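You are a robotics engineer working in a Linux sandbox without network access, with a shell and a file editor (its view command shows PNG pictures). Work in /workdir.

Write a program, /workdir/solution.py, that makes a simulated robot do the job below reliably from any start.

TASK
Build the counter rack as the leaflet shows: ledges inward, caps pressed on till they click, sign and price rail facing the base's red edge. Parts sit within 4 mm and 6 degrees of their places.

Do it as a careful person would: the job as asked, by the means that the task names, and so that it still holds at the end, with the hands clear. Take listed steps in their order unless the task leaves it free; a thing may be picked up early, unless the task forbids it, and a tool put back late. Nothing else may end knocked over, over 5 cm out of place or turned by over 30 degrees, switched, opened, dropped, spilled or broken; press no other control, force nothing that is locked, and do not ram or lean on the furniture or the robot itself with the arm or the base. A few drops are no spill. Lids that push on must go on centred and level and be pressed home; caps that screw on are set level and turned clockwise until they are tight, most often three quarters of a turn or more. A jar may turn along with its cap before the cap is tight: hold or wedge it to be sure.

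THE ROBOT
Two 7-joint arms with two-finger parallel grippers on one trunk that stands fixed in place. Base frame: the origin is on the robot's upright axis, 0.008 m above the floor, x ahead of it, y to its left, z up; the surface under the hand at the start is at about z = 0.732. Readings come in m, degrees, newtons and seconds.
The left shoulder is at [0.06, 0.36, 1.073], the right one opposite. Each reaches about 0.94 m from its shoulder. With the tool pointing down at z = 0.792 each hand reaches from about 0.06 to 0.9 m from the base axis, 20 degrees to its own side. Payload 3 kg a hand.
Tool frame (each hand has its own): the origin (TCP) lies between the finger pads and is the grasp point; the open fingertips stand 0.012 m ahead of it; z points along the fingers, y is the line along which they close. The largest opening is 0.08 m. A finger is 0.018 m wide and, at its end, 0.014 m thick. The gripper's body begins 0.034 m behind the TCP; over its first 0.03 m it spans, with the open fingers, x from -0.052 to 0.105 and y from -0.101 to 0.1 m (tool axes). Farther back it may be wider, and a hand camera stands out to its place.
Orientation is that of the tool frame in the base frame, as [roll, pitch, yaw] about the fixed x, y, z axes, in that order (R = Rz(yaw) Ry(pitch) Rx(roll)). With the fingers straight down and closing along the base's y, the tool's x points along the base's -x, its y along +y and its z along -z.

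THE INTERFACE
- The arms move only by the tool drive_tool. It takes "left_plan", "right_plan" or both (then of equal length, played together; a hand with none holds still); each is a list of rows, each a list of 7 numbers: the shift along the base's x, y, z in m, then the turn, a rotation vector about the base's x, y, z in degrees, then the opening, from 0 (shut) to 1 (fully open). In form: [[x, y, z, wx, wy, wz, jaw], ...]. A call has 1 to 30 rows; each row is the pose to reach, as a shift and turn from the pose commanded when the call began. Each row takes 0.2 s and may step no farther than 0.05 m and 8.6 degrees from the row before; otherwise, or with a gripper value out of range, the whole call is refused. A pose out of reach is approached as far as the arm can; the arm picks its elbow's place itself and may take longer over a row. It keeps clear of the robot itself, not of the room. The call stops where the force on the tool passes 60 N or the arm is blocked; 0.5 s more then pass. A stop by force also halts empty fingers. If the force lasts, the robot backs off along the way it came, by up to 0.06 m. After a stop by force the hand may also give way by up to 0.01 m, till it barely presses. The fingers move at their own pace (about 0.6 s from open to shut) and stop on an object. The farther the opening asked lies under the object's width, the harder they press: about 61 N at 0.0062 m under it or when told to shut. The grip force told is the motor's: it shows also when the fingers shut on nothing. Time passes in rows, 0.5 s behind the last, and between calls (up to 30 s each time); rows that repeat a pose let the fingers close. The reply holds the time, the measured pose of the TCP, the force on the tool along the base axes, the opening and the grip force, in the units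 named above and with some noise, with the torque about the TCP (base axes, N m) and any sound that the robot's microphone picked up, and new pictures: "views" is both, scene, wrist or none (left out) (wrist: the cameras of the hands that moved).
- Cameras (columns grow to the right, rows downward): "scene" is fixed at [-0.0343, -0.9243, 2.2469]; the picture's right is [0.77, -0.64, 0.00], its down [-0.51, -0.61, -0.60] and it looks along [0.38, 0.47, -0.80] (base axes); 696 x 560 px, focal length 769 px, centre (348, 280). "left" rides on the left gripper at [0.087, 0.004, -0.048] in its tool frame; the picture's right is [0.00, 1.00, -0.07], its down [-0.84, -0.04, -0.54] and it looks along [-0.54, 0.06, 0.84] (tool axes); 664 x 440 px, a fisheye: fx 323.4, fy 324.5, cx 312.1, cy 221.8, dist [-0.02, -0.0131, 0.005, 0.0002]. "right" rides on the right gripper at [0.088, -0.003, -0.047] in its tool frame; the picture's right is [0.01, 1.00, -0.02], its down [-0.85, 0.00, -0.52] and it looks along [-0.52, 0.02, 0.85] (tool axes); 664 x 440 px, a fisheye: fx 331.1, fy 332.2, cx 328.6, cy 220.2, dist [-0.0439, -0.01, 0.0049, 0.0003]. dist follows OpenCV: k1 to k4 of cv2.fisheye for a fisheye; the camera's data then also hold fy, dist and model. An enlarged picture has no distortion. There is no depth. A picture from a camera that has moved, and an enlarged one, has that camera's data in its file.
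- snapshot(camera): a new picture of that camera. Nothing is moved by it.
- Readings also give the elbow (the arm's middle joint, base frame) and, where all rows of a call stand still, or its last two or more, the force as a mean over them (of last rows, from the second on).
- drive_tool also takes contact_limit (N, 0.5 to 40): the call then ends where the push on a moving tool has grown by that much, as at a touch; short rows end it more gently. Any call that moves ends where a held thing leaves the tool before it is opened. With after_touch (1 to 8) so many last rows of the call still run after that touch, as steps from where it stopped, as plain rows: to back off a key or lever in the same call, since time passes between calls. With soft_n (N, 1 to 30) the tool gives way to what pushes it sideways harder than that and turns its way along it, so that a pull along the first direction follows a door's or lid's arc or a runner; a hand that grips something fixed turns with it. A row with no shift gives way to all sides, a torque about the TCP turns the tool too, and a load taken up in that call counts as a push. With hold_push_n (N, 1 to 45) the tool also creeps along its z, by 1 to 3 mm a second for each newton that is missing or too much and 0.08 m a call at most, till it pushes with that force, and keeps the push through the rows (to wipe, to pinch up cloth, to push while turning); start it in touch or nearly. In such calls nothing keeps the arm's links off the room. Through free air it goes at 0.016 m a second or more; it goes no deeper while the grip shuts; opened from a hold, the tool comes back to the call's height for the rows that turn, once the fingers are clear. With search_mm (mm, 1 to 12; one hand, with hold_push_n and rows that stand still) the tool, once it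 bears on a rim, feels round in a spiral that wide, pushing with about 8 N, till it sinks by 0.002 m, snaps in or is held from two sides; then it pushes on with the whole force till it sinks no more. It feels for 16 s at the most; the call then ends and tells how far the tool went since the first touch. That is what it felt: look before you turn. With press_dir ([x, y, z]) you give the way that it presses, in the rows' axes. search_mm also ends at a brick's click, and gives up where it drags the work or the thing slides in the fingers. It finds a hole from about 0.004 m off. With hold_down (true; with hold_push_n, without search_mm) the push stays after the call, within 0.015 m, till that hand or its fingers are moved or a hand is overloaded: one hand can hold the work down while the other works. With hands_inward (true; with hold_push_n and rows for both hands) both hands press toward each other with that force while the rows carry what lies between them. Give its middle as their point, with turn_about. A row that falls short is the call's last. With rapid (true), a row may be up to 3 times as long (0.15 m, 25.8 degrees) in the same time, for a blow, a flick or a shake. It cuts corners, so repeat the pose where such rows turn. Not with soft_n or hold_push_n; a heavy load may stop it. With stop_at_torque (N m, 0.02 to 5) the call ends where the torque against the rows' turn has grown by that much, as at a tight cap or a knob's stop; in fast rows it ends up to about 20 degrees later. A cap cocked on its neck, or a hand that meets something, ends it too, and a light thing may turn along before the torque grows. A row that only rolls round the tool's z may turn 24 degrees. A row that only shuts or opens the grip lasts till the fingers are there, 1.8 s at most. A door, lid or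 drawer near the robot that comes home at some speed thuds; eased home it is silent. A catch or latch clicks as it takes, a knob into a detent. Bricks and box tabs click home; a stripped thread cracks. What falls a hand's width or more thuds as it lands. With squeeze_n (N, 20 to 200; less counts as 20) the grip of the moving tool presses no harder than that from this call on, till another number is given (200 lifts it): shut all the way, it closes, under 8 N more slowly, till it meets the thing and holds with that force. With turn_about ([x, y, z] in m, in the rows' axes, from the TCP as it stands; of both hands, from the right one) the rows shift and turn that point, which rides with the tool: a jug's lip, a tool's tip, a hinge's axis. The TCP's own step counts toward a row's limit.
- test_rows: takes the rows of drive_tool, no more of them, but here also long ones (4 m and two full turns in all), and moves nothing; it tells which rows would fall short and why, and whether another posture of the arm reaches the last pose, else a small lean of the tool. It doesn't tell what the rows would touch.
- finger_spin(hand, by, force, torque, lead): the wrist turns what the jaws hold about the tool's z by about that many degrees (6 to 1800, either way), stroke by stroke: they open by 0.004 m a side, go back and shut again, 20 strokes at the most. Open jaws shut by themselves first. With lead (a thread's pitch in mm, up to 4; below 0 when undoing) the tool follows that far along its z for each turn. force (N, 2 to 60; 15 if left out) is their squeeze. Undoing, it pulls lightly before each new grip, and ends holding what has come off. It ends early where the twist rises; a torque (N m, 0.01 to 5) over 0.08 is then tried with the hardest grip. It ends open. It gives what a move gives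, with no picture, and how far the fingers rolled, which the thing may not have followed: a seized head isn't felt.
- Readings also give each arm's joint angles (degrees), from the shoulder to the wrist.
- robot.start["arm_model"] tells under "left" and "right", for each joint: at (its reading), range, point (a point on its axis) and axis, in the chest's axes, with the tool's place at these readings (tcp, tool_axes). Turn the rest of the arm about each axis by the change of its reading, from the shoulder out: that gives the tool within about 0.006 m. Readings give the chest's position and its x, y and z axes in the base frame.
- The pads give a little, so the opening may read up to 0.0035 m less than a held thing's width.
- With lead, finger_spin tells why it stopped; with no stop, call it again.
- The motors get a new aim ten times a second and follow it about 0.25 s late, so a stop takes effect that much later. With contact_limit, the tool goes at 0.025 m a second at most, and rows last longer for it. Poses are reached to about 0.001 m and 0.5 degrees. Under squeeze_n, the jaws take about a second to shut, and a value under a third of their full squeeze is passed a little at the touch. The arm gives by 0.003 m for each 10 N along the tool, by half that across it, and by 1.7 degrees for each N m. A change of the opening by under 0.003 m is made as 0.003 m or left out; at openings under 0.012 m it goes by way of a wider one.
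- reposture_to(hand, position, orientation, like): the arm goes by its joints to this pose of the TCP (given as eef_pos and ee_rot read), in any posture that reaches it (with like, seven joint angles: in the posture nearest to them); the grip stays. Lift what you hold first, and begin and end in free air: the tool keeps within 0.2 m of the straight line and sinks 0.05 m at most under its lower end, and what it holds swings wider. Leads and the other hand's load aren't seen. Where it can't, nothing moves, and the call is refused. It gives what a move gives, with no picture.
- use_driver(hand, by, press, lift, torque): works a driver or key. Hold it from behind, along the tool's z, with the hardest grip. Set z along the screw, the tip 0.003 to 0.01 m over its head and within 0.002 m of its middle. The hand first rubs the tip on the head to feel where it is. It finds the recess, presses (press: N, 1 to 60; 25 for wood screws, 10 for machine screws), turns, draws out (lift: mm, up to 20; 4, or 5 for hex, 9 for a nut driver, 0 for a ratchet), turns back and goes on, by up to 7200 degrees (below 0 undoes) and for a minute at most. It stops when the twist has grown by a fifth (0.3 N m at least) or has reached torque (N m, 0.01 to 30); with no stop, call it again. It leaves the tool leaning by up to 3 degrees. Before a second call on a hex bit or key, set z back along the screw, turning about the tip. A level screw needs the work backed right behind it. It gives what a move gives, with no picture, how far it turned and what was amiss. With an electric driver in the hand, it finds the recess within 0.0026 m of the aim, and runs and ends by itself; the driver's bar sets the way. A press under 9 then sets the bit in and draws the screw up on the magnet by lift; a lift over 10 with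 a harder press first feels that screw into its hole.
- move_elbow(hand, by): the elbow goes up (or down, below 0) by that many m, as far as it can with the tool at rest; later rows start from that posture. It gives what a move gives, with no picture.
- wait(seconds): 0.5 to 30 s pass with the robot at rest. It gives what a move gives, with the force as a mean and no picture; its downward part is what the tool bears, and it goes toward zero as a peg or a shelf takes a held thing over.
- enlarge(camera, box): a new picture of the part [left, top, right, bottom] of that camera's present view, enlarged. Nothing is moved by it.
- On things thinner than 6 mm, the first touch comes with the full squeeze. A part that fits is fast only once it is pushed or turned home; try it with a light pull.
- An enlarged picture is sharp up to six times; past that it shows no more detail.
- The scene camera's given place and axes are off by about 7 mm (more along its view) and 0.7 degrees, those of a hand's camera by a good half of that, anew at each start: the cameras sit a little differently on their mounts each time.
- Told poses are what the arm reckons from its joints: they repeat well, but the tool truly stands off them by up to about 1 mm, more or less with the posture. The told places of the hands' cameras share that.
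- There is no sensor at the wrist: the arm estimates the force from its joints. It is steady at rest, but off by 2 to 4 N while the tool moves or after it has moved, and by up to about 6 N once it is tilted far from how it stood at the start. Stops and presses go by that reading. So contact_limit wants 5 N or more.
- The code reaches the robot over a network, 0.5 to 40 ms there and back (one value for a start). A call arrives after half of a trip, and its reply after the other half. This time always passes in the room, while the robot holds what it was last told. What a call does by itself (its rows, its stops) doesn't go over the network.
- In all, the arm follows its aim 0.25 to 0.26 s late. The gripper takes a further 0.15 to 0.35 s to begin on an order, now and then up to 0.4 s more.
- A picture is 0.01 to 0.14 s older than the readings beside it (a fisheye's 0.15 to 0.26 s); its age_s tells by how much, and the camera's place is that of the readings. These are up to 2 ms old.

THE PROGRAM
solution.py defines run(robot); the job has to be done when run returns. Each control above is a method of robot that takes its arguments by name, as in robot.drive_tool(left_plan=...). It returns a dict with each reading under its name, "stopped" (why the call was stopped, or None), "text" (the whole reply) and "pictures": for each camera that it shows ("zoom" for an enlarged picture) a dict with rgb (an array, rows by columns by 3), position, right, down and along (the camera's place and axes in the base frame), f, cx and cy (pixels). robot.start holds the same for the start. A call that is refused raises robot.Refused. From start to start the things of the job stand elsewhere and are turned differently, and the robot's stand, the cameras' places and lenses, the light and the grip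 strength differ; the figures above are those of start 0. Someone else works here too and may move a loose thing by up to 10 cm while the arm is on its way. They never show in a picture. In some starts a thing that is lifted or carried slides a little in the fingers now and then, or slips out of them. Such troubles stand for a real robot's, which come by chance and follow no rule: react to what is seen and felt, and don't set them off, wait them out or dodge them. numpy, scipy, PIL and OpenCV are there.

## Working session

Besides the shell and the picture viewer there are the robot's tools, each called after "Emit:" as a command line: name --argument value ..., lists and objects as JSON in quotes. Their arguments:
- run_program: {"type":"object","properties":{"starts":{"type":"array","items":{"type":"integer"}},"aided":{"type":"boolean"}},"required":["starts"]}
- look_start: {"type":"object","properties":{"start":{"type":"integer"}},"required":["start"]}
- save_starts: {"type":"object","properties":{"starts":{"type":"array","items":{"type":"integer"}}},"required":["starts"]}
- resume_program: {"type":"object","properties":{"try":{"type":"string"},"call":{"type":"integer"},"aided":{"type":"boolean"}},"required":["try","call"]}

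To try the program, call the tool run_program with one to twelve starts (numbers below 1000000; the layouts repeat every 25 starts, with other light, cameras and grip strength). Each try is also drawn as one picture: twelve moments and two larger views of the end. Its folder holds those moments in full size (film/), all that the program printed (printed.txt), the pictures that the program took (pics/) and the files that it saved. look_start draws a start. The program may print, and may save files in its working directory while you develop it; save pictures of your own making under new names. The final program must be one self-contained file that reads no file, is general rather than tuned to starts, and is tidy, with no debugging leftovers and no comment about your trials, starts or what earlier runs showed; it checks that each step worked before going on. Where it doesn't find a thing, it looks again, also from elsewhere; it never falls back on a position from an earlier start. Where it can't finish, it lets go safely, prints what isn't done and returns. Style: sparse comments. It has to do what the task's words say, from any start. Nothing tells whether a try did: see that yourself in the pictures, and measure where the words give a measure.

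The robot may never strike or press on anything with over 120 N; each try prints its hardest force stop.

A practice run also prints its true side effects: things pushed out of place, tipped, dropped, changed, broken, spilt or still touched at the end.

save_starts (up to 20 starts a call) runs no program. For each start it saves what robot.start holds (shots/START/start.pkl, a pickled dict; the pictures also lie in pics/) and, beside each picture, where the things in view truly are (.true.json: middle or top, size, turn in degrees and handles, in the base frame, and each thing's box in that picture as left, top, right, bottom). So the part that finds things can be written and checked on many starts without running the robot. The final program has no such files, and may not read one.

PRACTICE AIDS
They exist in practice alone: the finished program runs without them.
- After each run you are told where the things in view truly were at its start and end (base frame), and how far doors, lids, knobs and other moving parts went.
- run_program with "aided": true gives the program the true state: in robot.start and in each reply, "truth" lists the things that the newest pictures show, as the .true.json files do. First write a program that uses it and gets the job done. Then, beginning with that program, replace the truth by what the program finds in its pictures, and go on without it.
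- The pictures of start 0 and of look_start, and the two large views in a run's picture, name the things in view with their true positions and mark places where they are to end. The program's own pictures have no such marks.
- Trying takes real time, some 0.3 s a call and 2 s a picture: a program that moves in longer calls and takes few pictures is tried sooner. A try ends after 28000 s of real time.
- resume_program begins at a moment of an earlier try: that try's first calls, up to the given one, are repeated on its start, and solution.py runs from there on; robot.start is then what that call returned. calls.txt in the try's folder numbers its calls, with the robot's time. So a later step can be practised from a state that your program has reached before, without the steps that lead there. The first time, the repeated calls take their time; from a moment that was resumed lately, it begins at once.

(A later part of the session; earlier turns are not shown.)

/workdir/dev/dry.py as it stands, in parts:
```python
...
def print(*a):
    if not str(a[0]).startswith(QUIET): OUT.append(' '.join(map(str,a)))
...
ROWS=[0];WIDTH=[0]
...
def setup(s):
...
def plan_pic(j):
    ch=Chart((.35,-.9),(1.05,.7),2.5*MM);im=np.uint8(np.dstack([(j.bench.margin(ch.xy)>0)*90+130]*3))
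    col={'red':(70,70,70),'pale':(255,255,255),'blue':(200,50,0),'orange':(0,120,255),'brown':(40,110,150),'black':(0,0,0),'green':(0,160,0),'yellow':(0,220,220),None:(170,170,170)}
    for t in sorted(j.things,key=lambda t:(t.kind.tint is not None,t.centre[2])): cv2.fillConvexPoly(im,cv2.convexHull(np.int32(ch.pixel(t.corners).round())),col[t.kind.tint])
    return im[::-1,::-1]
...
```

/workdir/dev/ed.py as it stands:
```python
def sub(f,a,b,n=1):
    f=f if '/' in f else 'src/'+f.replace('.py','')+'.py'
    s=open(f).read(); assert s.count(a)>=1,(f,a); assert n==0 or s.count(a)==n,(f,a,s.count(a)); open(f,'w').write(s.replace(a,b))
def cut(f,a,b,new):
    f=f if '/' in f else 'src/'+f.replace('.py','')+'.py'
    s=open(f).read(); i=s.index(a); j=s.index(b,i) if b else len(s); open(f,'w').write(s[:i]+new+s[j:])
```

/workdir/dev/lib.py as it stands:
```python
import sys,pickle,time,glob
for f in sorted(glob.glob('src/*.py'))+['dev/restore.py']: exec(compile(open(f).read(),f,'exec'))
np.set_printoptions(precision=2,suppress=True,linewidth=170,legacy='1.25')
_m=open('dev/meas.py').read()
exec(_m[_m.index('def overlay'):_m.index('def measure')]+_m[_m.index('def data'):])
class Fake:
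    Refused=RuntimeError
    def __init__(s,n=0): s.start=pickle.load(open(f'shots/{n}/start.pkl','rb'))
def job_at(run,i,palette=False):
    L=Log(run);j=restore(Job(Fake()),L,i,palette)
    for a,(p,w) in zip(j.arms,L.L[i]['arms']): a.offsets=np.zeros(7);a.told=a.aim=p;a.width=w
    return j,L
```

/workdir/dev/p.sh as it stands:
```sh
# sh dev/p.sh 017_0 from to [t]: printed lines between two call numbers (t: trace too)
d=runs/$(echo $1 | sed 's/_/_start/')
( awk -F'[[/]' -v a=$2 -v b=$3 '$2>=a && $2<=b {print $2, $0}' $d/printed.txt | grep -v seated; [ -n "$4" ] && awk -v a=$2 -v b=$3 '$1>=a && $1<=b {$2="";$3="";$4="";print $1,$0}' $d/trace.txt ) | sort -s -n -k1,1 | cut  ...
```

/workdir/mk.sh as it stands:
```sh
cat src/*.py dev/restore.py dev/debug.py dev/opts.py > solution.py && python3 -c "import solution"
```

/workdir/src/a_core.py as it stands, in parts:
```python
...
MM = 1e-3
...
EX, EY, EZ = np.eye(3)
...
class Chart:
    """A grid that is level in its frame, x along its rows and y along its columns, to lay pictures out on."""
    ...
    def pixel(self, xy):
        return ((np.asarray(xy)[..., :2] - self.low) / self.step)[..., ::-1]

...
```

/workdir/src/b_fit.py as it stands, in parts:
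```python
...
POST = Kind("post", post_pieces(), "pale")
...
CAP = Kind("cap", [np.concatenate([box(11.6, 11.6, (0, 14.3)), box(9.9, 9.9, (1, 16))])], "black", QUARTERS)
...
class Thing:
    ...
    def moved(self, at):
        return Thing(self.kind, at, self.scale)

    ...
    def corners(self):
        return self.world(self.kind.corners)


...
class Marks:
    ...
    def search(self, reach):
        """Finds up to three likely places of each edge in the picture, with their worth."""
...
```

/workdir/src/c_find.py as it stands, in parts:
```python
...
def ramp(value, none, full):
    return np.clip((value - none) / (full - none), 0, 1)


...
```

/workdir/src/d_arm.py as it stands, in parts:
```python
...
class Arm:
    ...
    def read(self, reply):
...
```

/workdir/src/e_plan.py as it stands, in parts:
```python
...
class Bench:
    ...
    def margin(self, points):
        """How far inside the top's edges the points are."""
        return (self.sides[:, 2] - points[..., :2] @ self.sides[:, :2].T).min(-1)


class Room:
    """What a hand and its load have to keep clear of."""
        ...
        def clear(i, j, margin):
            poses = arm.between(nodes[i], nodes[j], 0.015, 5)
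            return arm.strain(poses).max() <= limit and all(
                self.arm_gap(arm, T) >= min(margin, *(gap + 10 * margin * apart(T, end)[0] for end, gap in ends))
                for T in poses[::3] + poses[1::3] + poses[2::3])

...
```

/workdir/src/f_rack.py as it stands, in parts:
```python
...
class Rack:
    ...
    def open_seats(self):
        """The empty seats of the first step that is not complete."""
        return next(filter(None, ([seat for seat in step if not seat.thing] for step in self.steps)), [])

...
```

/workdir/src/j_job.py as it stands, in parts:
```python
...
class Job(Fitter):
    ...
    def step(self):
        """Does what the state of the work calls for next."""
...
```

```bash
cd /workdir && sh dev/p.sh 033_50 255 300 t | cut -c1-170
```

```text
[255/46]    width 17.6 18.0
255    right [0.6871, -0.5504, 0.9143] [0.1, -2.0, 0.5] 0.0176
[256/46] mount post 3 right
256    right [0.6873, -0.5504, 0.9489] [1.3, -1.6, -2.4] 0.0176
257    right [0.6392, -0.5363, 0.9886] [0.2, -0.5, -1.2] 0.0176
258    right [0.6696, -0.3403, 0.9843] [-0.1, -1.7, -1.4] 0.0176
259    right [0.6995, -0.144, 0.9792] [1.0, -0.3, -0.2] 0.0176
260    right [0.7287, 0.0525, 0.9735] [-1.3, -1.5, -2.1] 0.0176
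261    right [0.7291, 0.0522, 0.975] [-0.8, -0.3, -1.5] 0.0176 right hand out of reach, approached as far as the arm can: row 1
262    right [0.7291, 0.052, 0.9746] [-0.7, -0.4, -1.6] 0.0176
[264/48]    track 0.82 0.85 [-0.21  0.27] 0.0 0.09
[264/48]    grip 0.92 [0.95 0.89] [-0.03  0.12  0.44] [-0.32  0.06 -0.48]
265    right [0.7288, 0.0529, 0.9745] [0.3, 0.3, -1.9] 0.0176
[266/48]    leg 0 [ 0.15 -0.66  0.18] [-0.29 -0.01 -0.13] [ 0.7 -0.7  0.6]
266    right [0.7288, 0.053, 0.9508] [0.7, -0.7, 0.6] 0.0176
267    right [0.7288, 0.0531, 0.9505] [0.7, -0.7, 0.6] 0.0176
[269/50]    track 0.76 0.86 [-0.18 -0.18] 0.01 0.09
[269/50]    grip 0.91 [0.95 0.88] [-0.4   0.15 -0.08] [ 0.1   0.07 -0.49]
270    right [0.7288, 0.053, 0.9505] [0.8, -1.1, -0.3] 0.0176
271    right [0.7288, 0.0531, 0.9503] [0.8, -1.1, -0.3] 0.0176
272    right [0.7288, 0.0531, 0.9504] [0.8, -1.1, -0.3] 0.0176
273    right [0.7299, 0.0527, 0.9512] [0.0, -0.7, -0.8] 0.0176
[274/50]    leg 1 [-0.49 -0.43  0.22] [-0.04  0.16  0.24] [ 0.1 -0.2 -0.7]
274    right [0.7292, 0.0534, 0.9148] [0.1, -0.2, -0.7] 0.0176
275    right [0.7295, 0.0529, 0.9147] [-0.2, 0.3, -0.2] 0.0256
276    right [0.7293, 0.0531, 0.975] [-0.1, -0.7, -1.8] 0.0256
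277    right [0.7293, 0.053, 0.9748] [-0.1, -0.7, -1.8] 0.0256
[279/52]    costs [[0.1, 0.1], [0.1, 0.1]]
[279/52] take post right [ 0.76 -0.5   0.83] 0 [  0.     0.   167.26] [ 0.  0. -1.]
280    right [0.7398, -0.1313, 0.9672] [0.3, -0.2, -0.7] 0.0256
281    right [0.7497, -0.3155, 0.9592] [-0.4, 0.1, -0.8] 0.0256
282    right [0.7497, -0.3152, 0.9593] [-0.3, 0.2, -0.8] 0.0256 right hand out of reach, approached as far as the arm can: row 1
283    right [0.7596, -0.499, 0.9514] [0.4, 1.3, -0.6] 0.0256
284    right [0.7592, -0.4994, 0.9511] [0.5, -0.1, -0.7] 0.0256 right hand out of reach, approached as far as the arm can: row 1
285    right [0.7594, -0.499, 0.9512] [0.6, 0.1, -0.7] 0.0256
[286/53]    confirm post 0.89 [-0.58  0.61] 0.05
287    right [0.759, -0.4978, 0.9349] [0.4, -0.5, -0.7] 0.0304
288    right [0.7593, -0.4983, 0.9114] [-1.4, -1.6, -1.0] 0.0304
[289/53]    width 17.6 18.0
289    right [0.7594, -0.4983, 0.9115] [-1.3, -1.5, -1.1] 0.0176
[290/53] mount post 4 right
290    right [0.7591, -0.4984, 0.9462] [-0.5, 0.4, -1.7] 0.0176
291    right [0.7589, -0.4981, 0.9862] [0.0, -1.0, -2.6] 0.0176
292    right [0.7033, -0.3096, 0.9819] [1.0, -1.2, 0.7] 0.0176
293    right [0.6467, -0.1213, 0.977] [1.1, -1.0, -0.6] 0.0176
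[294/53] Setback: a post slipped out of the fingers
294    right [0.6188, -0.0286, 0.9743] [-1.3, -1.6, -0.1] 0.0 stopped in row 6 (right hand): the held thing left the tool; the commanded pos
[295/53]   HEARD ['heard: thud']
295    right [0.6188, -0.0285, 0.9742] [-1.0, -1.0, 0.1] 0.0128 heard: thud
296    left [0.3869, 0.362, 1.1273] [-1.0, -0.3, 0.3] 0.08
297    left [0.3793, 0.5502, 1.0997] [1.4, -2.2, 0.1] 0.08
298    left [0.3792, 0.5497, 1.0999] [1.9, -1.3, 0.4] 0.08 left hand out of reach, approached as far as the arm can: row 1
299    right [0.6031, -0.0777, 1.0485] [-1.2, 0.3, 0.2] 0.0128
300    right [0.6031, -0.0776, 1.0487] [-1.0, 0.3, 0.4] 0.08
```

View /workdir/runs/033_start50/film.png

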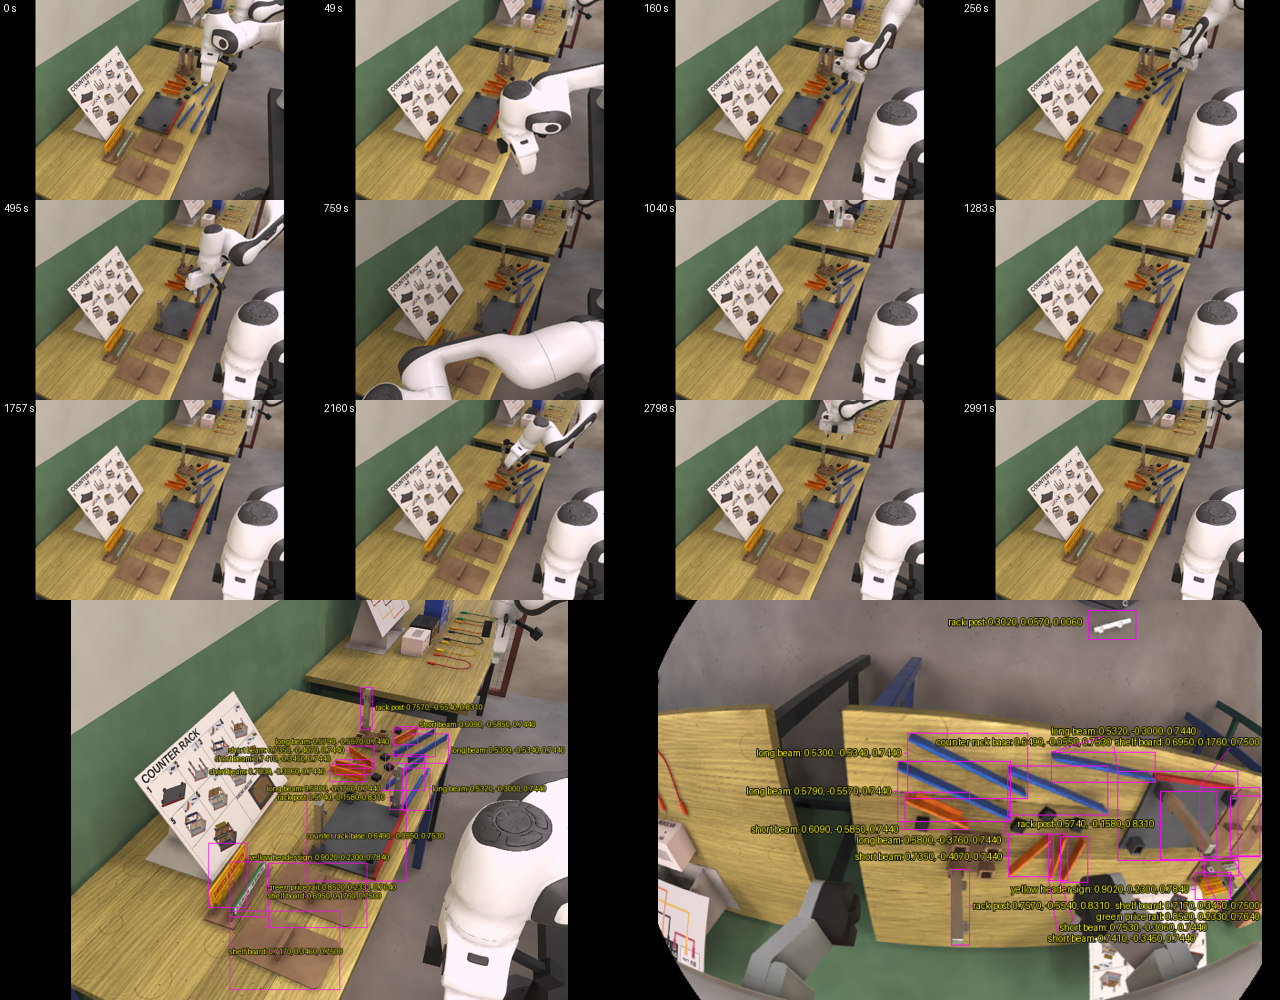

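```bash
cd /workdir && cat > dev/slips.py <<'E'
import glob,re,os
for d in sorted(glob.glob('runs/0*_start*')):
    if not os.path.exists(d+'/trace.txt'): continue
    P=open(d+'/printed.txt').read()
    if 'DROP' in P: continue
    T={int(l.split()[0]):l for l in open(d+'/trace.txt') if l.split()[0].isdigit()}
    for m in re.finditer(r'\[(\d+)/\d+\] Setback: (.*) slipped',P):
        c=int(m.group(1)); l=T.get(c,'')
        tk=re.findall(r'\[(\d+)/\d+\]    width',P[:m.start()])
        t0=T.get(int(tk[-1]),'') if tk else ''
        f=lambda s:re.findall(r'\[.*?\]',s)[:1]
        print(d[5:],m.group(2),'t=%.0f'%float(l.split()[2]),'dt=%.1f'%(float(l.split()[2])-float(t0.split()[2])),f(t0),f(l),'built' if 'is built' in P else 'NO')
E
python3 dev/slips.py
```

```text
017_start10 a post t=381 dt=5.7 ['[0.7594, -0.4484, 0.9134]'] ['[0.749, -0.336, 0.9835]'] NO
017_start2 a post t=560 dt=1.3 ['[0.8241, -0.3828, 0.9116]'] ['[0.8242, -0.3827, 0.9382]'] built
017_start2 a post t=717 dt=3.3 ['[0.8837, -0.3851, 0.9122]'] ['[0.8334, -0.3837, 0.9865]'] built
017_start2 a short beam t=1055 dt=101.9 ['[0.6743, -0.5543, 0.7626]'] ['[0.6638, -0.0714, 1.015]'] built
017_start5 a cap t=1114 dt=5.6 ['[0.7245, -0.3317, 0.7647]'] ['[0.6736, -0.2418, 0.9198]'] built
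017_start5 a cap t=1355 dt=137.5 ['[0.703, -0.2847, 0.7665]'] ['[0.653, -0.0275, 1.0565]'] built
017_start9 a board t=1079 dt=3.7 ['[0.6772, 0.3903, 0.7695]'] ['[0.6771, 0.3895, 0.8821]'] built
018_start10 a board t=735 dt=3.8 ['[0.7013, 0.2258, 0.7651]'] ['[0.7009, 0.2256, 0.9651]'] built
018_start32 a cap t=1097 dt=5.2 ['[0.713, -0.2184, 0.7615]'] ['[0.7126, -0.2188, 0.9661]'] NO
018_start36 a long beam t=146 dt=3.9 ['[0.6013, -0.137, 0.7684]'] ['[0.6019, -0.1366, 0.8436]'] NO
018_start36 a post t=421 dt=9.5 ['[0.806, -0.5074, 0.9287]'] ['[0.5775, 0.051, 0.9887]'] NO
018_start36 a long beam t=1869 dt=3.8 ['[0.5241, -0.3563, 0.7689]'] ['[0.5242, -0.3564, 0.9039]'] NO
027_start134 a cap t=1160 dt=6.6 ['[0.7138, -0.2519, 0.7583]'] ['[0.7178, -0.1583, 0.9793]'] built
027_start36 a short beam t=611 dt=1.6 ['[0.6661, -0.5476, 0.773]'] ['[0.666, -0.5474, 0.8069]'] built
033_start50 a post t=464 dt=10.2 ['[0.7594, -0.4983, 0.9115]'] ['[0.6188, -0.0286, 0.9743]'] NO
033_start57 a long beam t=650 dt=1.6 ['[0.6187, -0.5162, 0.7677]'] ['[0.618, -0.5159, 0.8002]'] built
033_start60 a cap t=1100 dt=5.9 ['[0.6866, -0.417, 0.7516]'] ['[0.6168, -0.2841, 0.9136]'] built
033_start60 a cap t=1227 dt=4.2 ['[0.6994, -0.2698, 0.7541]'] ['[0.6987, -0.2703, 0.9597]'] built
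```

```bash
cd /workdir && cat src/e_plan.py | sed -n 1,135p
```

```text
# ---------------------------------------------------------------- planning

AMPLE = 25 * MM
MISSED = 3


class Bench:
    """The top's height, and its sides as rows of outward normal and distance."""

    def __init__(self, level, sides):
        self.level, self.sides = level, np.array(sides)

    def margin(self, points):
        """How far inside the top's edges the points are."""
        return (self.sides[:, 2] - points[..., :2] @ self.sides[:, :2].T).min(-1)


class Room:
    """What a hand and its load have to keep clear of."""

    def __init__(self, things, bench=None):
        cloud = np.concatenate([[-EZ], *(thing.world(thing.kind.skin) for thing in things)])
        self.cloud, self.bench = np.ascontiguousarray(cloud[np.argsort(cloud[:, 2])].T), bench

    def near(self, corners, margin=AMPLE):
        low, high = corners.min(0) - margin, corners.max(0) + margin
        x, y, _ = above = self.cloud[:, np.searchsorted(self.cloud[2], low[2]):]
        return above[:, (x > low[0]) & (x < high[0]) & (y > low[1]) & (y < high[1])].T

    def gap(self, thing):
        corners = thing.corners
        points = self.near(corners)
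        nearest = thing.kind.gaps(thing.local(points)).min() if len(points) else AMPLE
        return min(nearest, corners[:, 2].min() - self.bench.level if self.bench else AMPLE, AMPLE)

    def finger_gap(self, tool, width):
        return min(map(self.gap, fingers(tool, width)))

    def hand_gap(self, arm, tool):
        return min(map(self.gap, [Thing(arm.body, tool), *arm.limbs(tool)]))

    def arm_gap(self, arm, tool):
        """The least gap of the arm and its load; the bench's edge counts as a wall for the load's middle."""
        gap = min(self.hand_gap(arm, tool), self.finger_gap(tool, max(arm.jaw, arm.width)))
        if arm.held:
            load = arm.held.moved(tool @ arm.grip)
            gap = min(gap, self.gap(load), max(self.bench.margin(load.centre), 0) + 7 * MM)
        return gap

    def route(self, arm, start, goal):
        """Corner poses of a short, clear way to the goal, or None."""
        ends = [(T, self.arm_gap(arm, T) - 1.5 * MM) for T in (start, goal)]
        limit = max(1.0, *arm.strain([start, goal]) + 0.02)
        nodes = [start, goal]
        for T, up in itertools.product((start, goal), (0, 0.04, 0.08, 0.12, 0.17, 0.23, 0.3)):
            inward = unit((arm.shoulder - T[:3, 3]) * (1, 1, 0))
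            if not up or T[2, 3] + up < self.bench.level + 0.46:
                nodes += [pose(turn(np.cross(EZ, inward), lean)[:3, :3] @ T[:3, :3], T[:3, 3] + up * EZ + back * inward)
                          for back, lean in ((0, 0), (0.05, 0), (0.14, 0), (0, 25))[not up:]]
        nodes = np.array(nodes)
        marks = np.hstack([nodes[:, :3, 3], 0.2 * nodes[:, :3, 2]])

        @functools.cache
        def clear(i, j, margin):
            poses = arm.between(nodes[i], nodes[j], 0.015, 5)
            return arm.strain(poses).max() <= limit and all(
                self.arm_gap(arm, T) >= min(margin, *(gap + 10 * margin * apart(T, end)[0] for end, gap in ends))
                for T in poses[::3] + poses[1::3] + poses[2::3])

        for margin in (20 * MM, 6 * MM, min(6 * MM, *(gap for _, gap in ends))):
            free = [k < 2 or clear(k, k, margin) for k in range(len(nodes))]
            lengths = np.where(np.outer(free, free), np.linalg.norm(marks[:, None] - marks, axis=2) + 0.02, 0)
            while (before := dijkstra(lengths, indices=0, return_predecessors=True)[1])[1] >= 0:
                legs = [(before[1], 1)]
                while legs[0][0]:
                    legs.insert(0, (before[legs[0][0]], legs[0][0]))
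                blocked = next((leg for leg in legs if not clear(*leg, margin)), None)
                if not blocked:
                    return [nodes[j] for _, j in legs]
                lengths[blocked] = 0
        return None


# tool: where the tool goes, in the thing's frame. grip: the thing in the tool's frame once the pads have squared it.
Grasp = namedtuple("Grasp", "tool grip width cost")


@functools.cache
def grasps_for(kind, scale):
    grasps = []

    def add(x, y, z, yaws, width, pitches, cost=0.0, roll=0):
        for yaw, pitch in itertools.product(yaws, pitches):
            at = np.array([x, y, z]) * MM * scale
            tool, squared = (tool_pose(at, yaw, pitch, k) @ shift(z=-7 * MM) for k in (roll, 0))
            beyond_view = apply(inv(squared), kind.corners * scale)[:, 0].max() > 0.082
            grasps.append(Grasp(tool, inv(squared), width * MM * scale,
                                cost + abs(x + y) / 80 + (abs(pitch) + 3 * abs(roll)) / 40 + 1.5 * beyond_view))

    if kind in (LONG, SHORT):
        spots = range(-96, 97, 12) if kind is LONG else (0, *(side * x for x in range(16, 50, 3) for side in (-1, 1)))
        for x, (z, cost) in itertools.product(spots, ((14, 0), (19, 0.4), (22, 1), (24, 2))):
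            add(x, 0, z, (0, 180), 5, range(-30, 31, 10 if kind is LONG else 5), cost)
        for x, roll in itertools.product(np.linspace(-0.8, 0.8, 9) * kind.high[0] / MM, (-24, -16, -8, 8, 16, 24)):
            add(x, 0, 21, (0, 180), 5, range(-30, 31, 10), 2, roll)
    elif kind is POST:
        for z, cost in ((160, 0), (163, 0.3)):
            add(0, 0, z, QUARTERS, 18, range(-45, 46, 5), cost)
        for z in (25, 85):
            add(0, 0, z, QUARTERS, 18, (-120, -90, 90, 120), 8)
    elif kind is BOARD:
        for y in (-20, 0, 20):
            add(0, y, 22, (90, 270), 12, range(-30, 31, 10))
    elif kind is CAP:
        for z, cost in ((8.5, 0), (11, 0.3)):
            add(0, 0, z, QUARTERS, 23.2, range(-50, 51, 5), cost)
    elif kind is BASE:
        for i, j in CORNERS:
            add(70 * i, 115 * j, 27, [-90 * j], 26.6, range(-20, 11, 10))
    else:
        middle, size = (k(kind.pieces[0], axis=0) / MM for k in (np.mean, np.ptp))
        top = middle[2] + size[2] / 2
        for x, roll in itertools.product(range(-70, 71, 14), range(-24, 25, 4)):
            for depth, cost in ((3, 0), (0.5, 1.5)) if roll or kind is RAIL else [(10, 0)]:
                add(x, middle[1], top - depth, (0, 180), size[1], range(-30, 31, 10), cost, roll)
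    return grasps


def square_grasps(kind, scale):
    return [grasp for grasp in grasps_for(kind, scale) if np.allclose(grasp.tool, inv(grasp.grip))]


def lying_grasps(thing):
```

```bash
cd /workdir && cat > dev/drops.py <<'E'
import glob,re,os,numpy as np
np.set_printoptions(precision=2,suppress=True)
R={}
v=lambda s:np.array(s.split(),float)
for d in sorted(glob.glob('runs/0*_start*')):
    if not os.path.exists(d+'/printed.txt'): continue
    P=open(d+'/printed.txt').read()
    for m in re.finditer(r'DROP ([a-z ]+) \d+ \[(.*?)\]',P):
        k=m.group(1);t=re.search(r'take '+k+r' \w+ \[(.*?)\] (\d+)',P[m.end():]);h=re.findall(r'hunt '+k+r' ([\d.]+) \S+ \[(.*?)\] (\d+)',P[m.end():])
        if len(h)>1 and float(h[1][0])>.6: R.setdefault(k,[]).append((v(m.group(2)),v(h[1][1]),h[1][2],d[5:]))
for k,r in R.items():
    print(k)
    for a,b,t,d in sorted(r,key=lambda e:e[0][2]): print('  ',a,(b-a)[:2],'%.2f'%np.linalg.norm((b-a)[:2]),'z %.2f'%b[2],t,d)
E
python3 dev/drops.py
```

```text
post
   [ 0.85 -0.34  0.88] [0. 0.] 0.00 z 0.85 0 028_start55
   [ 0.85 -0.39  0.88] [-0.08  0.03] 0.09 z 0.76 96 032_start59
   [0.58 0.11 0.9 ] [ 0.02 -0.09] 0.09 z 0.84 0 032_start59
   [ 0.63 -0.25  0.91] [ 0.01 -0.01] 0.01 z 0.84 0 028_start111
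   [ 0.69 -0.22  0.91] [ 0.02 -0.02] 0.03 z 0.83 0 028_start176
   [ 0.83 -0.32  0.91] [0. 0.] 0.00 z 0.83 0 032_start152
   [ 0.71 -0.23  0.91] [ 0.12 -0.11] 0.16 z 0.76 92 032_start57
cap
   [ 0.68 -0.27  0.8 ] [0.01 0.01] 0.01 z 0.75 1 032_start57
   [ 0.65 -0.2   0.83] [0.01 0.  ] 0.01 z 0.75 1 028_start176
board
   [0.69 0.18 0.77] [0. 0.] 0.00 z 0.74 0 028_start50
   [0.68 0.4  0.9 ] [0.01 0.  ] 0.01 z 0.75 1 032_start61
   [0.69 0.23 0.92] [ 0.   -0.01] 0.01 z 0.75 0 032_start59
   [0.7  0.23 0.92] [0. 0.] 0.00 z 0.74 0 032_start60
   [0.72 0.35 0.94] [ 0.   -0.01] 0.01 z 0.74 0 028_start50
   [0.65 0.44 0.94] [0. 0.] 0.00 z 0.75 0 028_start56
   [0.65 0.27 0.95] [0. 0.] 0.00 z 0.74 0 028_start52
   [ 0.65 -0.04  1.01] [ 0.   -0.01] 0.01 z 0.82 0 032_start61
sign
   [0.87 0.32 0.83] [0.01 0.02] 0.02 z 0.78 8 028_start53
   [0.91 0.23 0.84] [-0.02  0.  ] 0.02 z 0.76 55 028_start50
   [0.84 0.16 0.91] [-0.01  0.03] 0.03 z 0.75 95 032_start57
   [0.74 0.23 1.  ] [-0.01  0.01] 0.01 z 0.78 0 028_start55
   [0.71 0.04 1.02] [0. 0.] 0.00 z 0.92 8 028_start52
long beam
   [0.55 0.08 0.78] [0. 0.] 0.00 z 0.75 0 028_start52
   [ 0.68 -0.32  0.84] [0. 0.] 0.00 z 0.74 90 032_start152
   [ 0.53 -0.33  0.86] [ 0.   -0.01] 0.01 z 0.76 0 032_start61
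   [ 0.68 -0.19  0.93] [-0.06 -0.01] 0.06 z 0.75 75 028_start53
   [ 0.71 -0.18  0.94] [-0.02 -0.13] 0.13 z 0.74 90 032_start60
   [ 0.67 -0.36  0.96] [ 0.   -0.06] 0.06 z 0.75 52 032_start59
short beam
   [ 0.68 -0.17  0.86] [0.01 0.  ] 0.01 z 0.74 90 028_start52
   [ 0.77 -0.36  0.91] [0.01 0.02] 0.02 z 0.75 90 032_start57
   [ 0.65 -0.17  0.95] [ 0.   -0.01] 0.01 z 0.74 90 032_start58
   [ 0.76 -0.24  0.95] [ 0.02 -0.03] 0.04 z 0.74 90 032_start60
   [ 0.75 -0.24  0.96] [0. 0.] 0.00 z 0.75 0 028_start56
price rail
   [0.67 0.34 0.92] [0.08 0.  ] 0.08 z 0.75 91 028_start56
   [0.62 0.11 1.03] [0.13 0.14] 0.19 z 0.75 93 032_start61
```

```bash
cd /workdir && sh dev/p.sh 033_51 525 575; echo; sh dev/p.sh 033_54 75 125; sh dev/p.sh 033_54 215 228;  sh dev/p.sh 033_54 470 520; echo; sh dev/p.sh 033_60 970 1190 | grep -v -E "track|leg"
```

```text
[529/107]    costs [[1.5], [1.5], [2.2]]
[529/107] take long beam right [ 0.69 -0.41  0.76] 0 [19.99  0.   24.66] [ 0.5  -0.   -0.87]
[534/108]    jogged 0.3 0.47 [ 12.18 -15.35]
[534/108]    confirm long beam 0.3 [-0.07 -0.8 ] 1.26
[534/108] Setback: a long beam is not where it was
[551/112]    hunt long beam 0.94 0.47 [ 0.74 -0.43  0.76] 0 low -0.1
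[561/115]    hunt long beam 0.91 0.63 [ 0.74 -0.43  0.76] 0 low -0.1
[561/115]    confirm long beam 0.95 [ 0.55 -0.03] 0.04
[561/115]    confirm long beam 0.88 [0.04 0.15] 0.01
[561/115]    confirm short beam 0.82 [ 0.06 -0.18] 0.05
[561/115]    confirm short beam 0.82 [-0.34 -0.16] 0.11
[561/115]    confirm cap 0.94 [ 0.1  -0.16] 0.12
[561/115]    confirm cap 0.97 [0.37 0.03] 0.2
[561/115]    confirm cap 0.95 [ 0.12 -0.07] 0.05
[575/119]    rack 0.79 [0.15 0.28] 0.11
[575/119]    costs [[5.3], [1.5], [2.2]]
[575/119] take long beam right [ 0.69 -0.49  0.76] 0 [19.99  0.   24.66] [ 0.5  -0.   -0.87]

[76/22]    confirm post 0.94 [0.22 0.09] 0.01
[76/22]    confirm post 0.94 [0.31 0.08] 0.08
[76/22]    confirm post 0.92 [0.61 0.08] 0.01
[76/22]    confirm post 0.93 [0.42 0.04] 0.17
[76/22]    confirm post 0.94 [-0. -0.] 0.0
[76/22]    confirm post 0.94 [ 0. -0.] 0.0
[76/22]    confirm post 0.92 [0. 0.] 0.0
[76/22]    confirm post 0.93 [-0. -0.] 0.0
[76/22] base [0.76 0.05] [array([0.64, 0.02]), array([0.64, 0.02])] 0.2
[76/22] take long beam right [0.62 0.08 0.75] 0 [24.29  0.   21.17] [ 0.  0. -1.]
[84/23]    jogged 0.7 0.7 [-0.09  0.31]
[84/23]    confirm long beam 0.7 [-0.09  0.32] 0.03
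[84/23] Setback: a long beam is not where it was
[103/27]    hunt long beam 0.95 0.49 [0.62 0.08 0.75] 1 low -0.1
[113/30]    hunt long beam 0.92 0.59 [0.62 0.08 0.75] 1 low -0.3
[113/30]    jogged 0.77 0.8 [-0.22  0.81]
[113/30]    confirm post 0.77 [-0.1   0.42] 0.38
[113/30]    confirm long beam 0.81 [0.08 0.24] 0.03
[113/30]    confirm long beam 0.88 [0.09 0.49] 0.05
[113/30]    confirm long beam 0.91 [0.08 0.09] 0.02
[113/30]    confirm short beam 0.94 [ 0.26 -0.02] 0.04
[113/30]    confirm short beam 0.87 [-0.1  0. ] 0.1
[113/30]    confirm short beam 0.92 [ 0.08 -0.07] 0.08
[113/30]    confirm short beam 0.94 [ 0.43 -0.64] 179.93
[113/30]    jogged 0.73 0.73 [ 0.49 -0.45]
[113/30]    confirm board 0.73 [ 0.49 -0.45] 0.32
[113/30]    jogged 0.68 0.69 [-0.02  1.7 ]
[113/30]    confirm board 0.68 [0.01 1.6 ] 0.41
[113/30]    confirm cap 0.98 [0.01 0.01] 0.02
[113/30]    confirm cap 0.98 [-0.07 -0.  ] 0.09
[113/30]    confirm cap 0.95 [ 0.09 -0.54] 0.2
[113/30]    confirm cap 0.97 [0.03 0.07] 0.07
[113/30]    confirm price rail 0.83 [ 0.02 -0.43] 0.05
[113/30]    confirm sign 0.87 [0.28 0.29] 0.12
[120/32]    rack 0.88 [-0.11  0.02] 0.03
[120/32] base [0.76 0.05] [array([0.64, 0.02]), array([0.64, 0.02])] 0.2
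[120/32] take long beam right [0.62 0.08 0.75] 1 [48.59  0.   21.17] [ 0.  0. -1.]
[216/44]    confirm short beam 0.93 [ 0.   -0.22] 0.05
[216/44] base [0.76 0.05] [array([0.65, 0.  ]), array([0.65, 0.  ])] 0.0
[216/44] take short beam right [ 0.81 -0.22  0.75] 0 [31.38  0.   21.17] [ 0.  0. -1.]
[223/45]    confirm short beam 0.94 [-0.29  0.62] 179.88
[223/45] Setback: a short beam stands otherwise than it seemed
[473/94]    costs [[2.8], [2.9], [2.8]]
[473/94] take short beam right [ 0.7  -0.52  0.75] 0 [35.06  0.   28.85] [ 0.34 -0.   -0.94]
[480/95]    jogged 0.3 0.54 [ 5.   19.07]
[480/95]    confirm short beam 0.3 [-0.2  -0.69] 179.89
[480/95] Setback: a short beam is not where it was
[497/99]    hunt short beam 0.98 0.48 [ 0.78 -0.58  0.75] 0 low 0.1
[508/102]    hunt short beam 0.91 0.65 [ 0.78 -0.58  0.75] 0 low -0.2
[508/102]    confirm long beam 0.98 [ 0.14 -0.56] 0.06
[508/102]    confirm long beam 0.87 [ 0.15 -0.72] 0.04
[508/102]    confirm long beam 0.93 [-0.01 -0.24] 0.05
[508/102]    confirm long beam 0.96 [-0.1  -0.29] 0.07
[508/102]    confirm short beam 0.82 [0.63 0.05] 0.22
[508/102]    confirm short beam 0.96 [-0.01 -0.13] 0.11
[508/102]    confirm cap 0.98 [ 0.19 -0.26] 0.22
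[508/102]    confirm cap 0.98 [-0.07 -0.2 ] 0.2
[508/102]    confirm cap 0.98 [0.15 0.53] 0.0
[508/102]    confirm cap 0.98 [ 0.34 -0.25] 0.08
[508/102]    confirm price rail 0.83 [ 0.8  -0.01] 0.01
[508/102]    confirm sign 0.86 [0.41 0.34] 0.04

[971/203]   HEARD ['heard: snap']
[971/203]    pressed True [ 1.1 -1.5  4.8] 0.7001534632330442
[977/205]    costs [[7.7]]
[977/205] rake price rail [-26.69  16.77  -0.  ] [0.91 0.28 0.79] [ 0.54 -0.34 -0.77] [-0.65  0.41 -0.64] 1.3
[983/206]    confirm price rail 0.87 [0.49 0.05] 0.03
[989/207]    jogged 0.62 0.63 [ 1.22 -1.34]
[989/207]    confirm price rail 0.62 [ 1.21 -1.36] 0.15
[989/207]    costs [[3.7]]
[989/207] take sign left [0.91 0.28 0.78] 0 [ 1.14 -2.39 67.34] [-0.16  0.34 -0.93]
[992/208]    confirm sign 0.97 [ 2.24 -1.56] 0.19
[995/208]    width 3.4 3.9
[996/208] mount sign left
[1002/210]    grip 0.77 [0.86 0.68] [ 1.26 -0.09 -2.01] [ 0.27 -0.25  0.12]
[1008/212]    grip 0.76 [0.84 0.66] [-0.64  0.03  0.86] [ 0.06 -1.18 -0.02]
[1018/214]    costs [[1.4]]
[1018/214] take price rail left [0.87 0.3  0.77] 0 [ 0.   -4.64 29.07] [ 0.    0.21 -0.98]
[1023/215]    jogged 0.33 0.59 [ 9.59 -0.96]
[1023/215]    confirm price rail 0.33 [-1.78  0.3 ] 1.09
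[1023/215] Setback: a price rail is not where it was
[1040/219]    hunt price rail 0.86 0.38 [0.89 0.29 0.76] 15 low 13.8
[1051/222]    hunt price rail 0.91 0.52 [0.89 0.29 0.77] 0 low 17.2
[1072/226]    rack 0.72 [-1.08  0.88] 0.57
[1072/226]    costs [[3.4]]
[1072/226] rake price rail [-18.5   13.56  -0.  ] [0.9  0.29 0.79] [ 0.52 -0.38 -0.77] [-0.62  0.45 -0.64] 1.3
[1082/227]    confirm price rail 0.85 [ 0.35 -0.03] 0.1
[1090/228]    jogged 0.7 0.72 [0.12 0.04]
[1090/228]    confirm price rail 0.7 [0.11 0.  ] 0.7
[1090/228]    costs [[2.7]]
[1090/228] take price rail left [0.88 0.31 0.77] 0 [ 1.21 -3.68 31.51] [-0.17  0.07 -0.98]
[1093/229]    confirm price rail 0.89 [-0.81 -0.02] 0.85
[1098/229]    width 3.6 4.8
[1099/229] mount price rail left
[1113/231]    slid 0.67 0.81 [-0.04  0.31]
[1113/231]    grip 0.81 [0.8  0.52] [-0.55  0.15  4.15] [-0.19 -0.04 -0.15]
[1121/233]    grip 0.85 [0.93 0.78] [ 0.22 -0.07  0.29] [ 0.06 -0.08  0.03]
[1151/239]    rack 0.83 [ 0.31 -0.24] 0.02
[1151/239] straighten left [-13.52   0.    61.1 ]
[1182/243]    rack 0.81 [-0.1  -0.17] 0.05
[1187/243] The rack is built.
```

```bash
cd /workdir && export OMP_NUM_THREADS=1 && cp -r src data/src_bak6 && grep -n "def ramp" -A3 src/a_core.py && cat > /tmp/e.py <<'E'
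exec(open('dev/ed.py').read())
sub('e_plan','''    def route(self, arm, start, goal):''','''    def hazard(self, arm, tools):
        """For each two poses: how much of the way between them the load is so near the edge that it could topple off."""
        if not arm.held:
            return 0
        middles = np.array([arm.held.moved(T @ arm.grip).centre for T in tools])
        margins = self.bench.margin(np.linspace(middles[:, None], middles, 7))
        return ramp(margins, 0.07 + 0.75 * np.ptp(arm.held.corners[:, 2]), 0.03).mean(0)

    def route(self, arm, start, goal):''')
sub('e_plan','''T[:3, 3] + up * EZ + back * inward)
                          for back, lean in ((0, 0), (0.05, 0), (0.14, 0), (0, 25))[not up:]]
        nodes = np.array(nodes)
        marks = np.hstack([nodes[:, :3, 3], 0.2 * nodes[:, :3, 2]])
''','''T[:3, 3] + up * EZ + aside)
                          for aside, lean in ((0, 0), (0.05 * inward, 0), (0.14 * inward, 0), (0.08 * EX, 0), (0, 25))[not up:]]
        nodes = np.array(nodes)
        marks = np.hstack([nodes[:, :3, 3], 0.2 * nodes[:, :3, 2]])
        costs = np.linalg.norm(marks[:, None] - marks, axis=2) * (1 + 5 * self.hazard(arm, nodes)) + 0.02
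''')
sub('e_plan','''np.where(np.outer(free, free), np.linalg.norm(marks[:, None] - marks, axis=2) + 0.02, 0)''','''np.outer(free, free) * costs''')
E
python3 /tmp/e.py && sh mk.sh && cat dev/lib.py | head -80; cat dev/alldry.sh; sed -n 1,200p dev/dry.py
```

```text
export OMP_NUM_THREADS=1; python3 dev/dry.py 0 26 2 3 4 5 > /tmp/a.txt 2>&1 & python3 dev/dry.py 6 7 8 9 10 11 > /tmp/b.txt 2>&1; wait; cat /tmp/a.txt /tmp/b.txt | sed 's/base \[.*\])\]//' | sed "s,aside [^]]*],," | cut -c1-330
# kinematic dry run of the planner: python3 dev/dry.py 0 26 2 ...
exec(open('dev/lib.py').read())
import builtins,os
QUIET=('   width','   leg','   pressed')+(() if os.environ.get('V') else ('   costs',))
OUT=[]
def print(*a):
    if not str(a[0]).startswith(QUIET): OUT.append(' '.join(map(str,a)))
def drive_arms(robot,plans,**o):
    for a,p in plans.items():
        if len(p):
            q=[a.aim,*p];assert max(apart(A,B)[0] for A,B in zip(q,q[1:]))<.05 and max(apart(A,B)[1] for A,B in zip(q,q[1:]))<8.6
            a.aim=a.told=p[-1];ROWS[0]+=len(p)*.2+.5
        a.width=a.jaw or WIDTH[0]
    return None
ROWS=[0];WIDTH=[0]
Arm.rest_for=lambda s,*a:None
Arm.look=lambda s,*a:type('V',(),{})()
Arm.heard_click=True
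Arm.swing=Arm.go
Cell.look_together=lambda s,a,p:[0,0]
Cell.confirm=lambda *a:True
Cell.shows=Cell.check_seat=lambda *a:True
Rack.track=lambda *a:1
Rack.register=Rack.take_up_play=Fitter.check_grip=lambda *a,**k:None
Fitter.line_up=lambda s,a:s.watch(a,None)
_seize=Fitter.seize
def seize(s,a,t,g): WIDTH[0]=g.width;_seize(s,a,t,g)
Fitter.seize=seize
_pp=Fitter.plan_passing
def pp(*a):
    r=_pp(*a)
    if r[1]: WIDTH[0]=r[1].width
    return r
Fitter.plan_passing=pp
def setup(s):
    f=f'data/{s}_lay.pkl'
    if not os.path.exists(f):
        V,z,_,_=data(s);T=things_of(s);base=T[0];stock=T+find_leaflet(V,base);P=[t for t in T if t.kind is POST]
        stock.append(Thing(POST_STAND,upright(*np.mean([p.pose[:2,3] for p in P],0),z,yaw_of(P[0].pose)),base.scale))
        stock+=[Thing(POST_CUP if t.kind is POST else SIGN_STAND,t.pose,base.scale) for t in T if t.kind in(POST,RAIL,SIGN)]
        pickle.dump(([(t.kind.name,t.pose,t.scale,len(t.kind.skin)) for t in stock],z,find_bench(V,z,T[1:]).sides),open(f,'wb'))
    L,z,sides=pickle.load(open(f,'rb'));j=Job(Fake());j.stock=[Thing(kind_of(n,k),T if np.isscalar(c) else shift(.006)@T@turn(EY,10),np.max(c)) for n,T,c,k in L]
    j.bench=Bench(z,sides);j.scale=j.stock[0].scale;j.rack=Rack(j.stock[0]);j.survey=lambda:None
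    return j
def plan_pic(j):
    ch=Chart((.35,-.9),(1.05,.7),2.5*MM);im=np.uint8(np.dstack([(j.bench.margin(ch.xy)>0)*90+130]*3))
    col={'red':(70,70,70),'pale':(255,255,255),'blue':(200,50,0),'orange':(0,120,255),'brown':(40,110,150),'black':(0,0,0),'green':(0,160,0),'yellow':(0,220,220),None:(170,170,170)}
    for t in sorted(j.things,key=lambda t:(t.kind.tint is not None,t.centre[2])): cv2.fillConvexPoly(im,cv2.convexHull(np.int32(ch.pixel(t.corners).round())),col[t.kind.tint])
    return im[::-1,::-1]
if __name__=='__main__' and sys.argv[0].endswith('dry.py'):
  for s in sys.argv[1:]:
    j=setup(s);OUT.clear();ROWS[0]=0;t0=time.time();a=plan_pic(j)
    try:
        j.palette=1;n=0
        while j.rack.open_seats() and not (j.sited and os.environ.get('SITE')):
            was=j.sited;j.step();n+=1;assert n<90
            if j.sited and not was: cv2.imwrite(f'pics/dry{s}.png',np.hstack([a,plan_pic(j)]));aside=[o.split()[1]+('L' if 'left' in o else '') for o in OUT if o.startswith('take')];OUT[:]=[o for o in OUT if o.startswith('base')][-1:]
    except Trouble as e: OUT.append('TROUBLE %s'%e)
    keep=[o for o in OUT if os.environ.get('V') or o.startswith(('base','TROU','pass','set down','rake','take sign','take price'))]
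    builtins.print('==',s,'cpu %.0f moves %.0f'%(time.time()-t0,ROWS[0]),'aside',aside,*keep,sep='\n' if os.environ.get('V') else ' ',flush=True)Traceback (most recent call last):
  File "/tmp/e.py", line 4, in <module>
    sub('h_handle','if arm.reaches(hover(thing, grasp, 0), 5 * MM):','if arm.reaches(hover(thing, grasp, -0.8 * MM * (tilt_of(thing.pose) > 8)), 5 * MM):')
    ~~~^^^^^^^^^^^^^^^^^^^^^^^^^^^^^^^^^^^^^^^^^^^^^^^^^^^^^^^^^^^^^^^^^^^^^^^^^^^^^^^^^^^^^^^^^^^^^^^^^^^^^^^^^^^^^^^^^^^^^^^^^^^^^^^^^^^^^^^^^^^^^^^^^^^^
  File "<string>", line 3, in sub
AssertionError: ('src/h_handle.py', 'if arm.reaches(hover(thing, grasp, 0), 5 * MM):')
```

```bash
cd /workdir && diff -r src data/src_bak6 && echo same; cat /tmp/e.py | cut -c1-200; grep -n "def ramp" -A3 src/*.py
```

```text
diff -r src/c_hunt.py data/src_bak6/c_hunt.py
147d146
<     best.pose = raised(best.pose, max(haze.level - best.corners[:, 2].min(), 0))
exec(open('dev/ed.py').read())
sub('c_hunt','''    return worth + 0.6''','''    best.pose = raised(best.pose, max(haze.level - best.corners[:, 2].min(), 0))
    return worth + 0.6''')
sub('h_handle','if arm.reaches(hover(thing, grasp, 0), 5 * MM):','if arm.reaches(hover(thing, grasp, -0.8 * MM * (tilt_of(thing.pose) > 8)), 5 * MM):')
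src/c_find.py:5:def ramp(value, none, full):
src/c_find.py-6-    return np.clip((value - none) / (full - none), 0, 1)
src/c_find.py-7-
src/c_find.py-8-
```

```bash
cd /workdir && export OMP_NUM_THREADS=1 && cp data/src_bak6/c_hunt.py src/ && tail -4 src/c_hunt.py | cut -c1-100; rm /tmp/e.py; python3 - <<'E'
exec(open('dev/ed.py').read())
sub('e_plan','''    def route(self, arm, start, goal):''','''    def hazard(self, arm, tools):
        """For each two poses: how much of the way between them the load is so near the edge that it could topple off."""
        if not arm.held:
            return 0
        middles = np.array([arm.held.moved(T @ arm.grip).centre for T in tools])
        margins = self.bench.margin(np.linspace(middles[:, None], middles, 7))
        return ramp(margins, 0.07 + 0.75 * np.ptp(arm.held.corners[:, 2]), 0.03).mean(0)

    def route(self, arm, start, goal):''')
sub('e_plan','''T[:3, 3] + up * EZ + back * inward)
                          for back, lean in ((0, 0), (0.05, 0), (0.14, 0), (0, 25))[not up:]]
        nodes = np.array(nodes)
        marks = np.hstack([nodes[:, :3, 3], 0.2 * nodes[:, :3, 2]])
''','''T[:3, 3] + up * EZ + aside)
                          for aside, lean in ((0, 0), (0.05 * inward, 0), (0.14 * inward, 0), (0.08 * EX, 0), (0, 25))[not up:]]
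        nodes = np.array(nodes)
        marks = np.hstack([nodes[:, :3, 3], 0.2 * nodes[:, :3, 2]])
        costs = np.linalg.norm(marks[:, None] - marks, axis=2) * (1 + 5 * self.hazard(arm, nodes)) + 0.02
''')
sub('e_plan','''np.where(np.outer(free, free), np.linalg.norm(marks[:, None] - marks, axis=2) + 0.02, 0)''','''np.outer(free, free) * costs''')
E
sh mk.sh; cat > dev/routes.py <<'E'
import sys
exec(open('dev/dry.py').read())
_r=Room.route;R=[]
def rt(s,arm,a,b):
    w=_r(s,arm,a,b)
    if w and arm.held: R.append((arm.held.kind,[arm.held.moved(T@arm.grip).centre for T in [a,*w]]))
    return w
Room.route=rt
ims=[]
for s in sys.argv[1:]:
    j=setup(s);j.palette=1;R.clear();t0=time.time()
    while j.rack.open_seats():
        was=j.sited;j.step()
        if j.sited and not was: im=plan_pic(j)[::-1,::-1].copy()
    ch=Chart((.35,-.9),(1.05,.7),2.5*MM)
    for k,w in R: cv2.polylines(im,[np.int32(ch.pixel(np.array(w)).round())],False,(0,0,255) if k is POST else (255,0,255) if k is CAP else (0,120,0))
    ims.append(im[::-1,::-1]);builtins.print(s,time.time()-t0,ROWS[0]);ROWS[0]=0
cv2.imwrite('pics/m1.png',np.vstack([np.hstack(ims[i:i+2]) for i in range(0,len(ims),2)]))
E
python3 dev/routes.py 0 26 4 9
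```

```text
    worth, best = best_of([guess for guess in guesses if faces_right(views, guess, known)] or guesse
    print('   hunt',kind.name,'%.2f %.2f'%(worth,haze.depth(best)),best.centre,round(tilt_of(best.po
    best.pose = raised(best.pose, max(haze.level - best.corners[:, 2].min(), 0))
    return worth + 0.6 * min(haze.depth(best) + 0.2, 0), best
0 42.00098991394043 678.3999999999993
26 64.26157784461975 797.4000000000003
4 48.96841526031494 781.7999999999993
9 44.3987078666687 758.7999999999997
```

View /workdir/pics/m1.png

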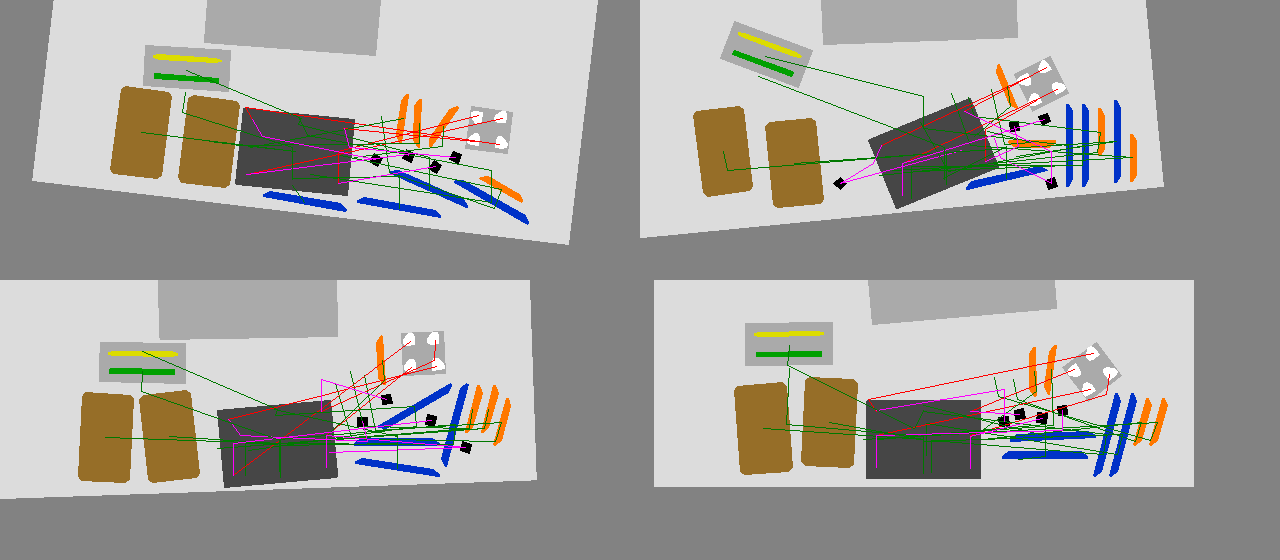

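```bash
cd /workdir && export OMP_NUM_THREADS=1 && python3 - <<'E'
exec(open('dev/ed.py').read())
sub('e_plan','0.07 + 0.75 * np.ptp(arm.held.corners[:, 2]), 0.03).mean(0)','0.08 + 0.55 * np.ptp(arm.held.corners[:, 2]), 0).mean(0)')
sub('e_plan','(0.08 * EX, 0)','(0.07 * EX, 0)')
sub('e_plan','(1 + 5 * self','(1 + 15 * self')
E
sh mk.sh; python3 dev/routes.py 0 26 4 9
```

```text
0 41.70263648033142 685.3999999999993
26 60.156275272369385 804.3000000000005
4 48.16280794143677 786.9999999999991
9 44.751851081848145 764.4999999999997
```

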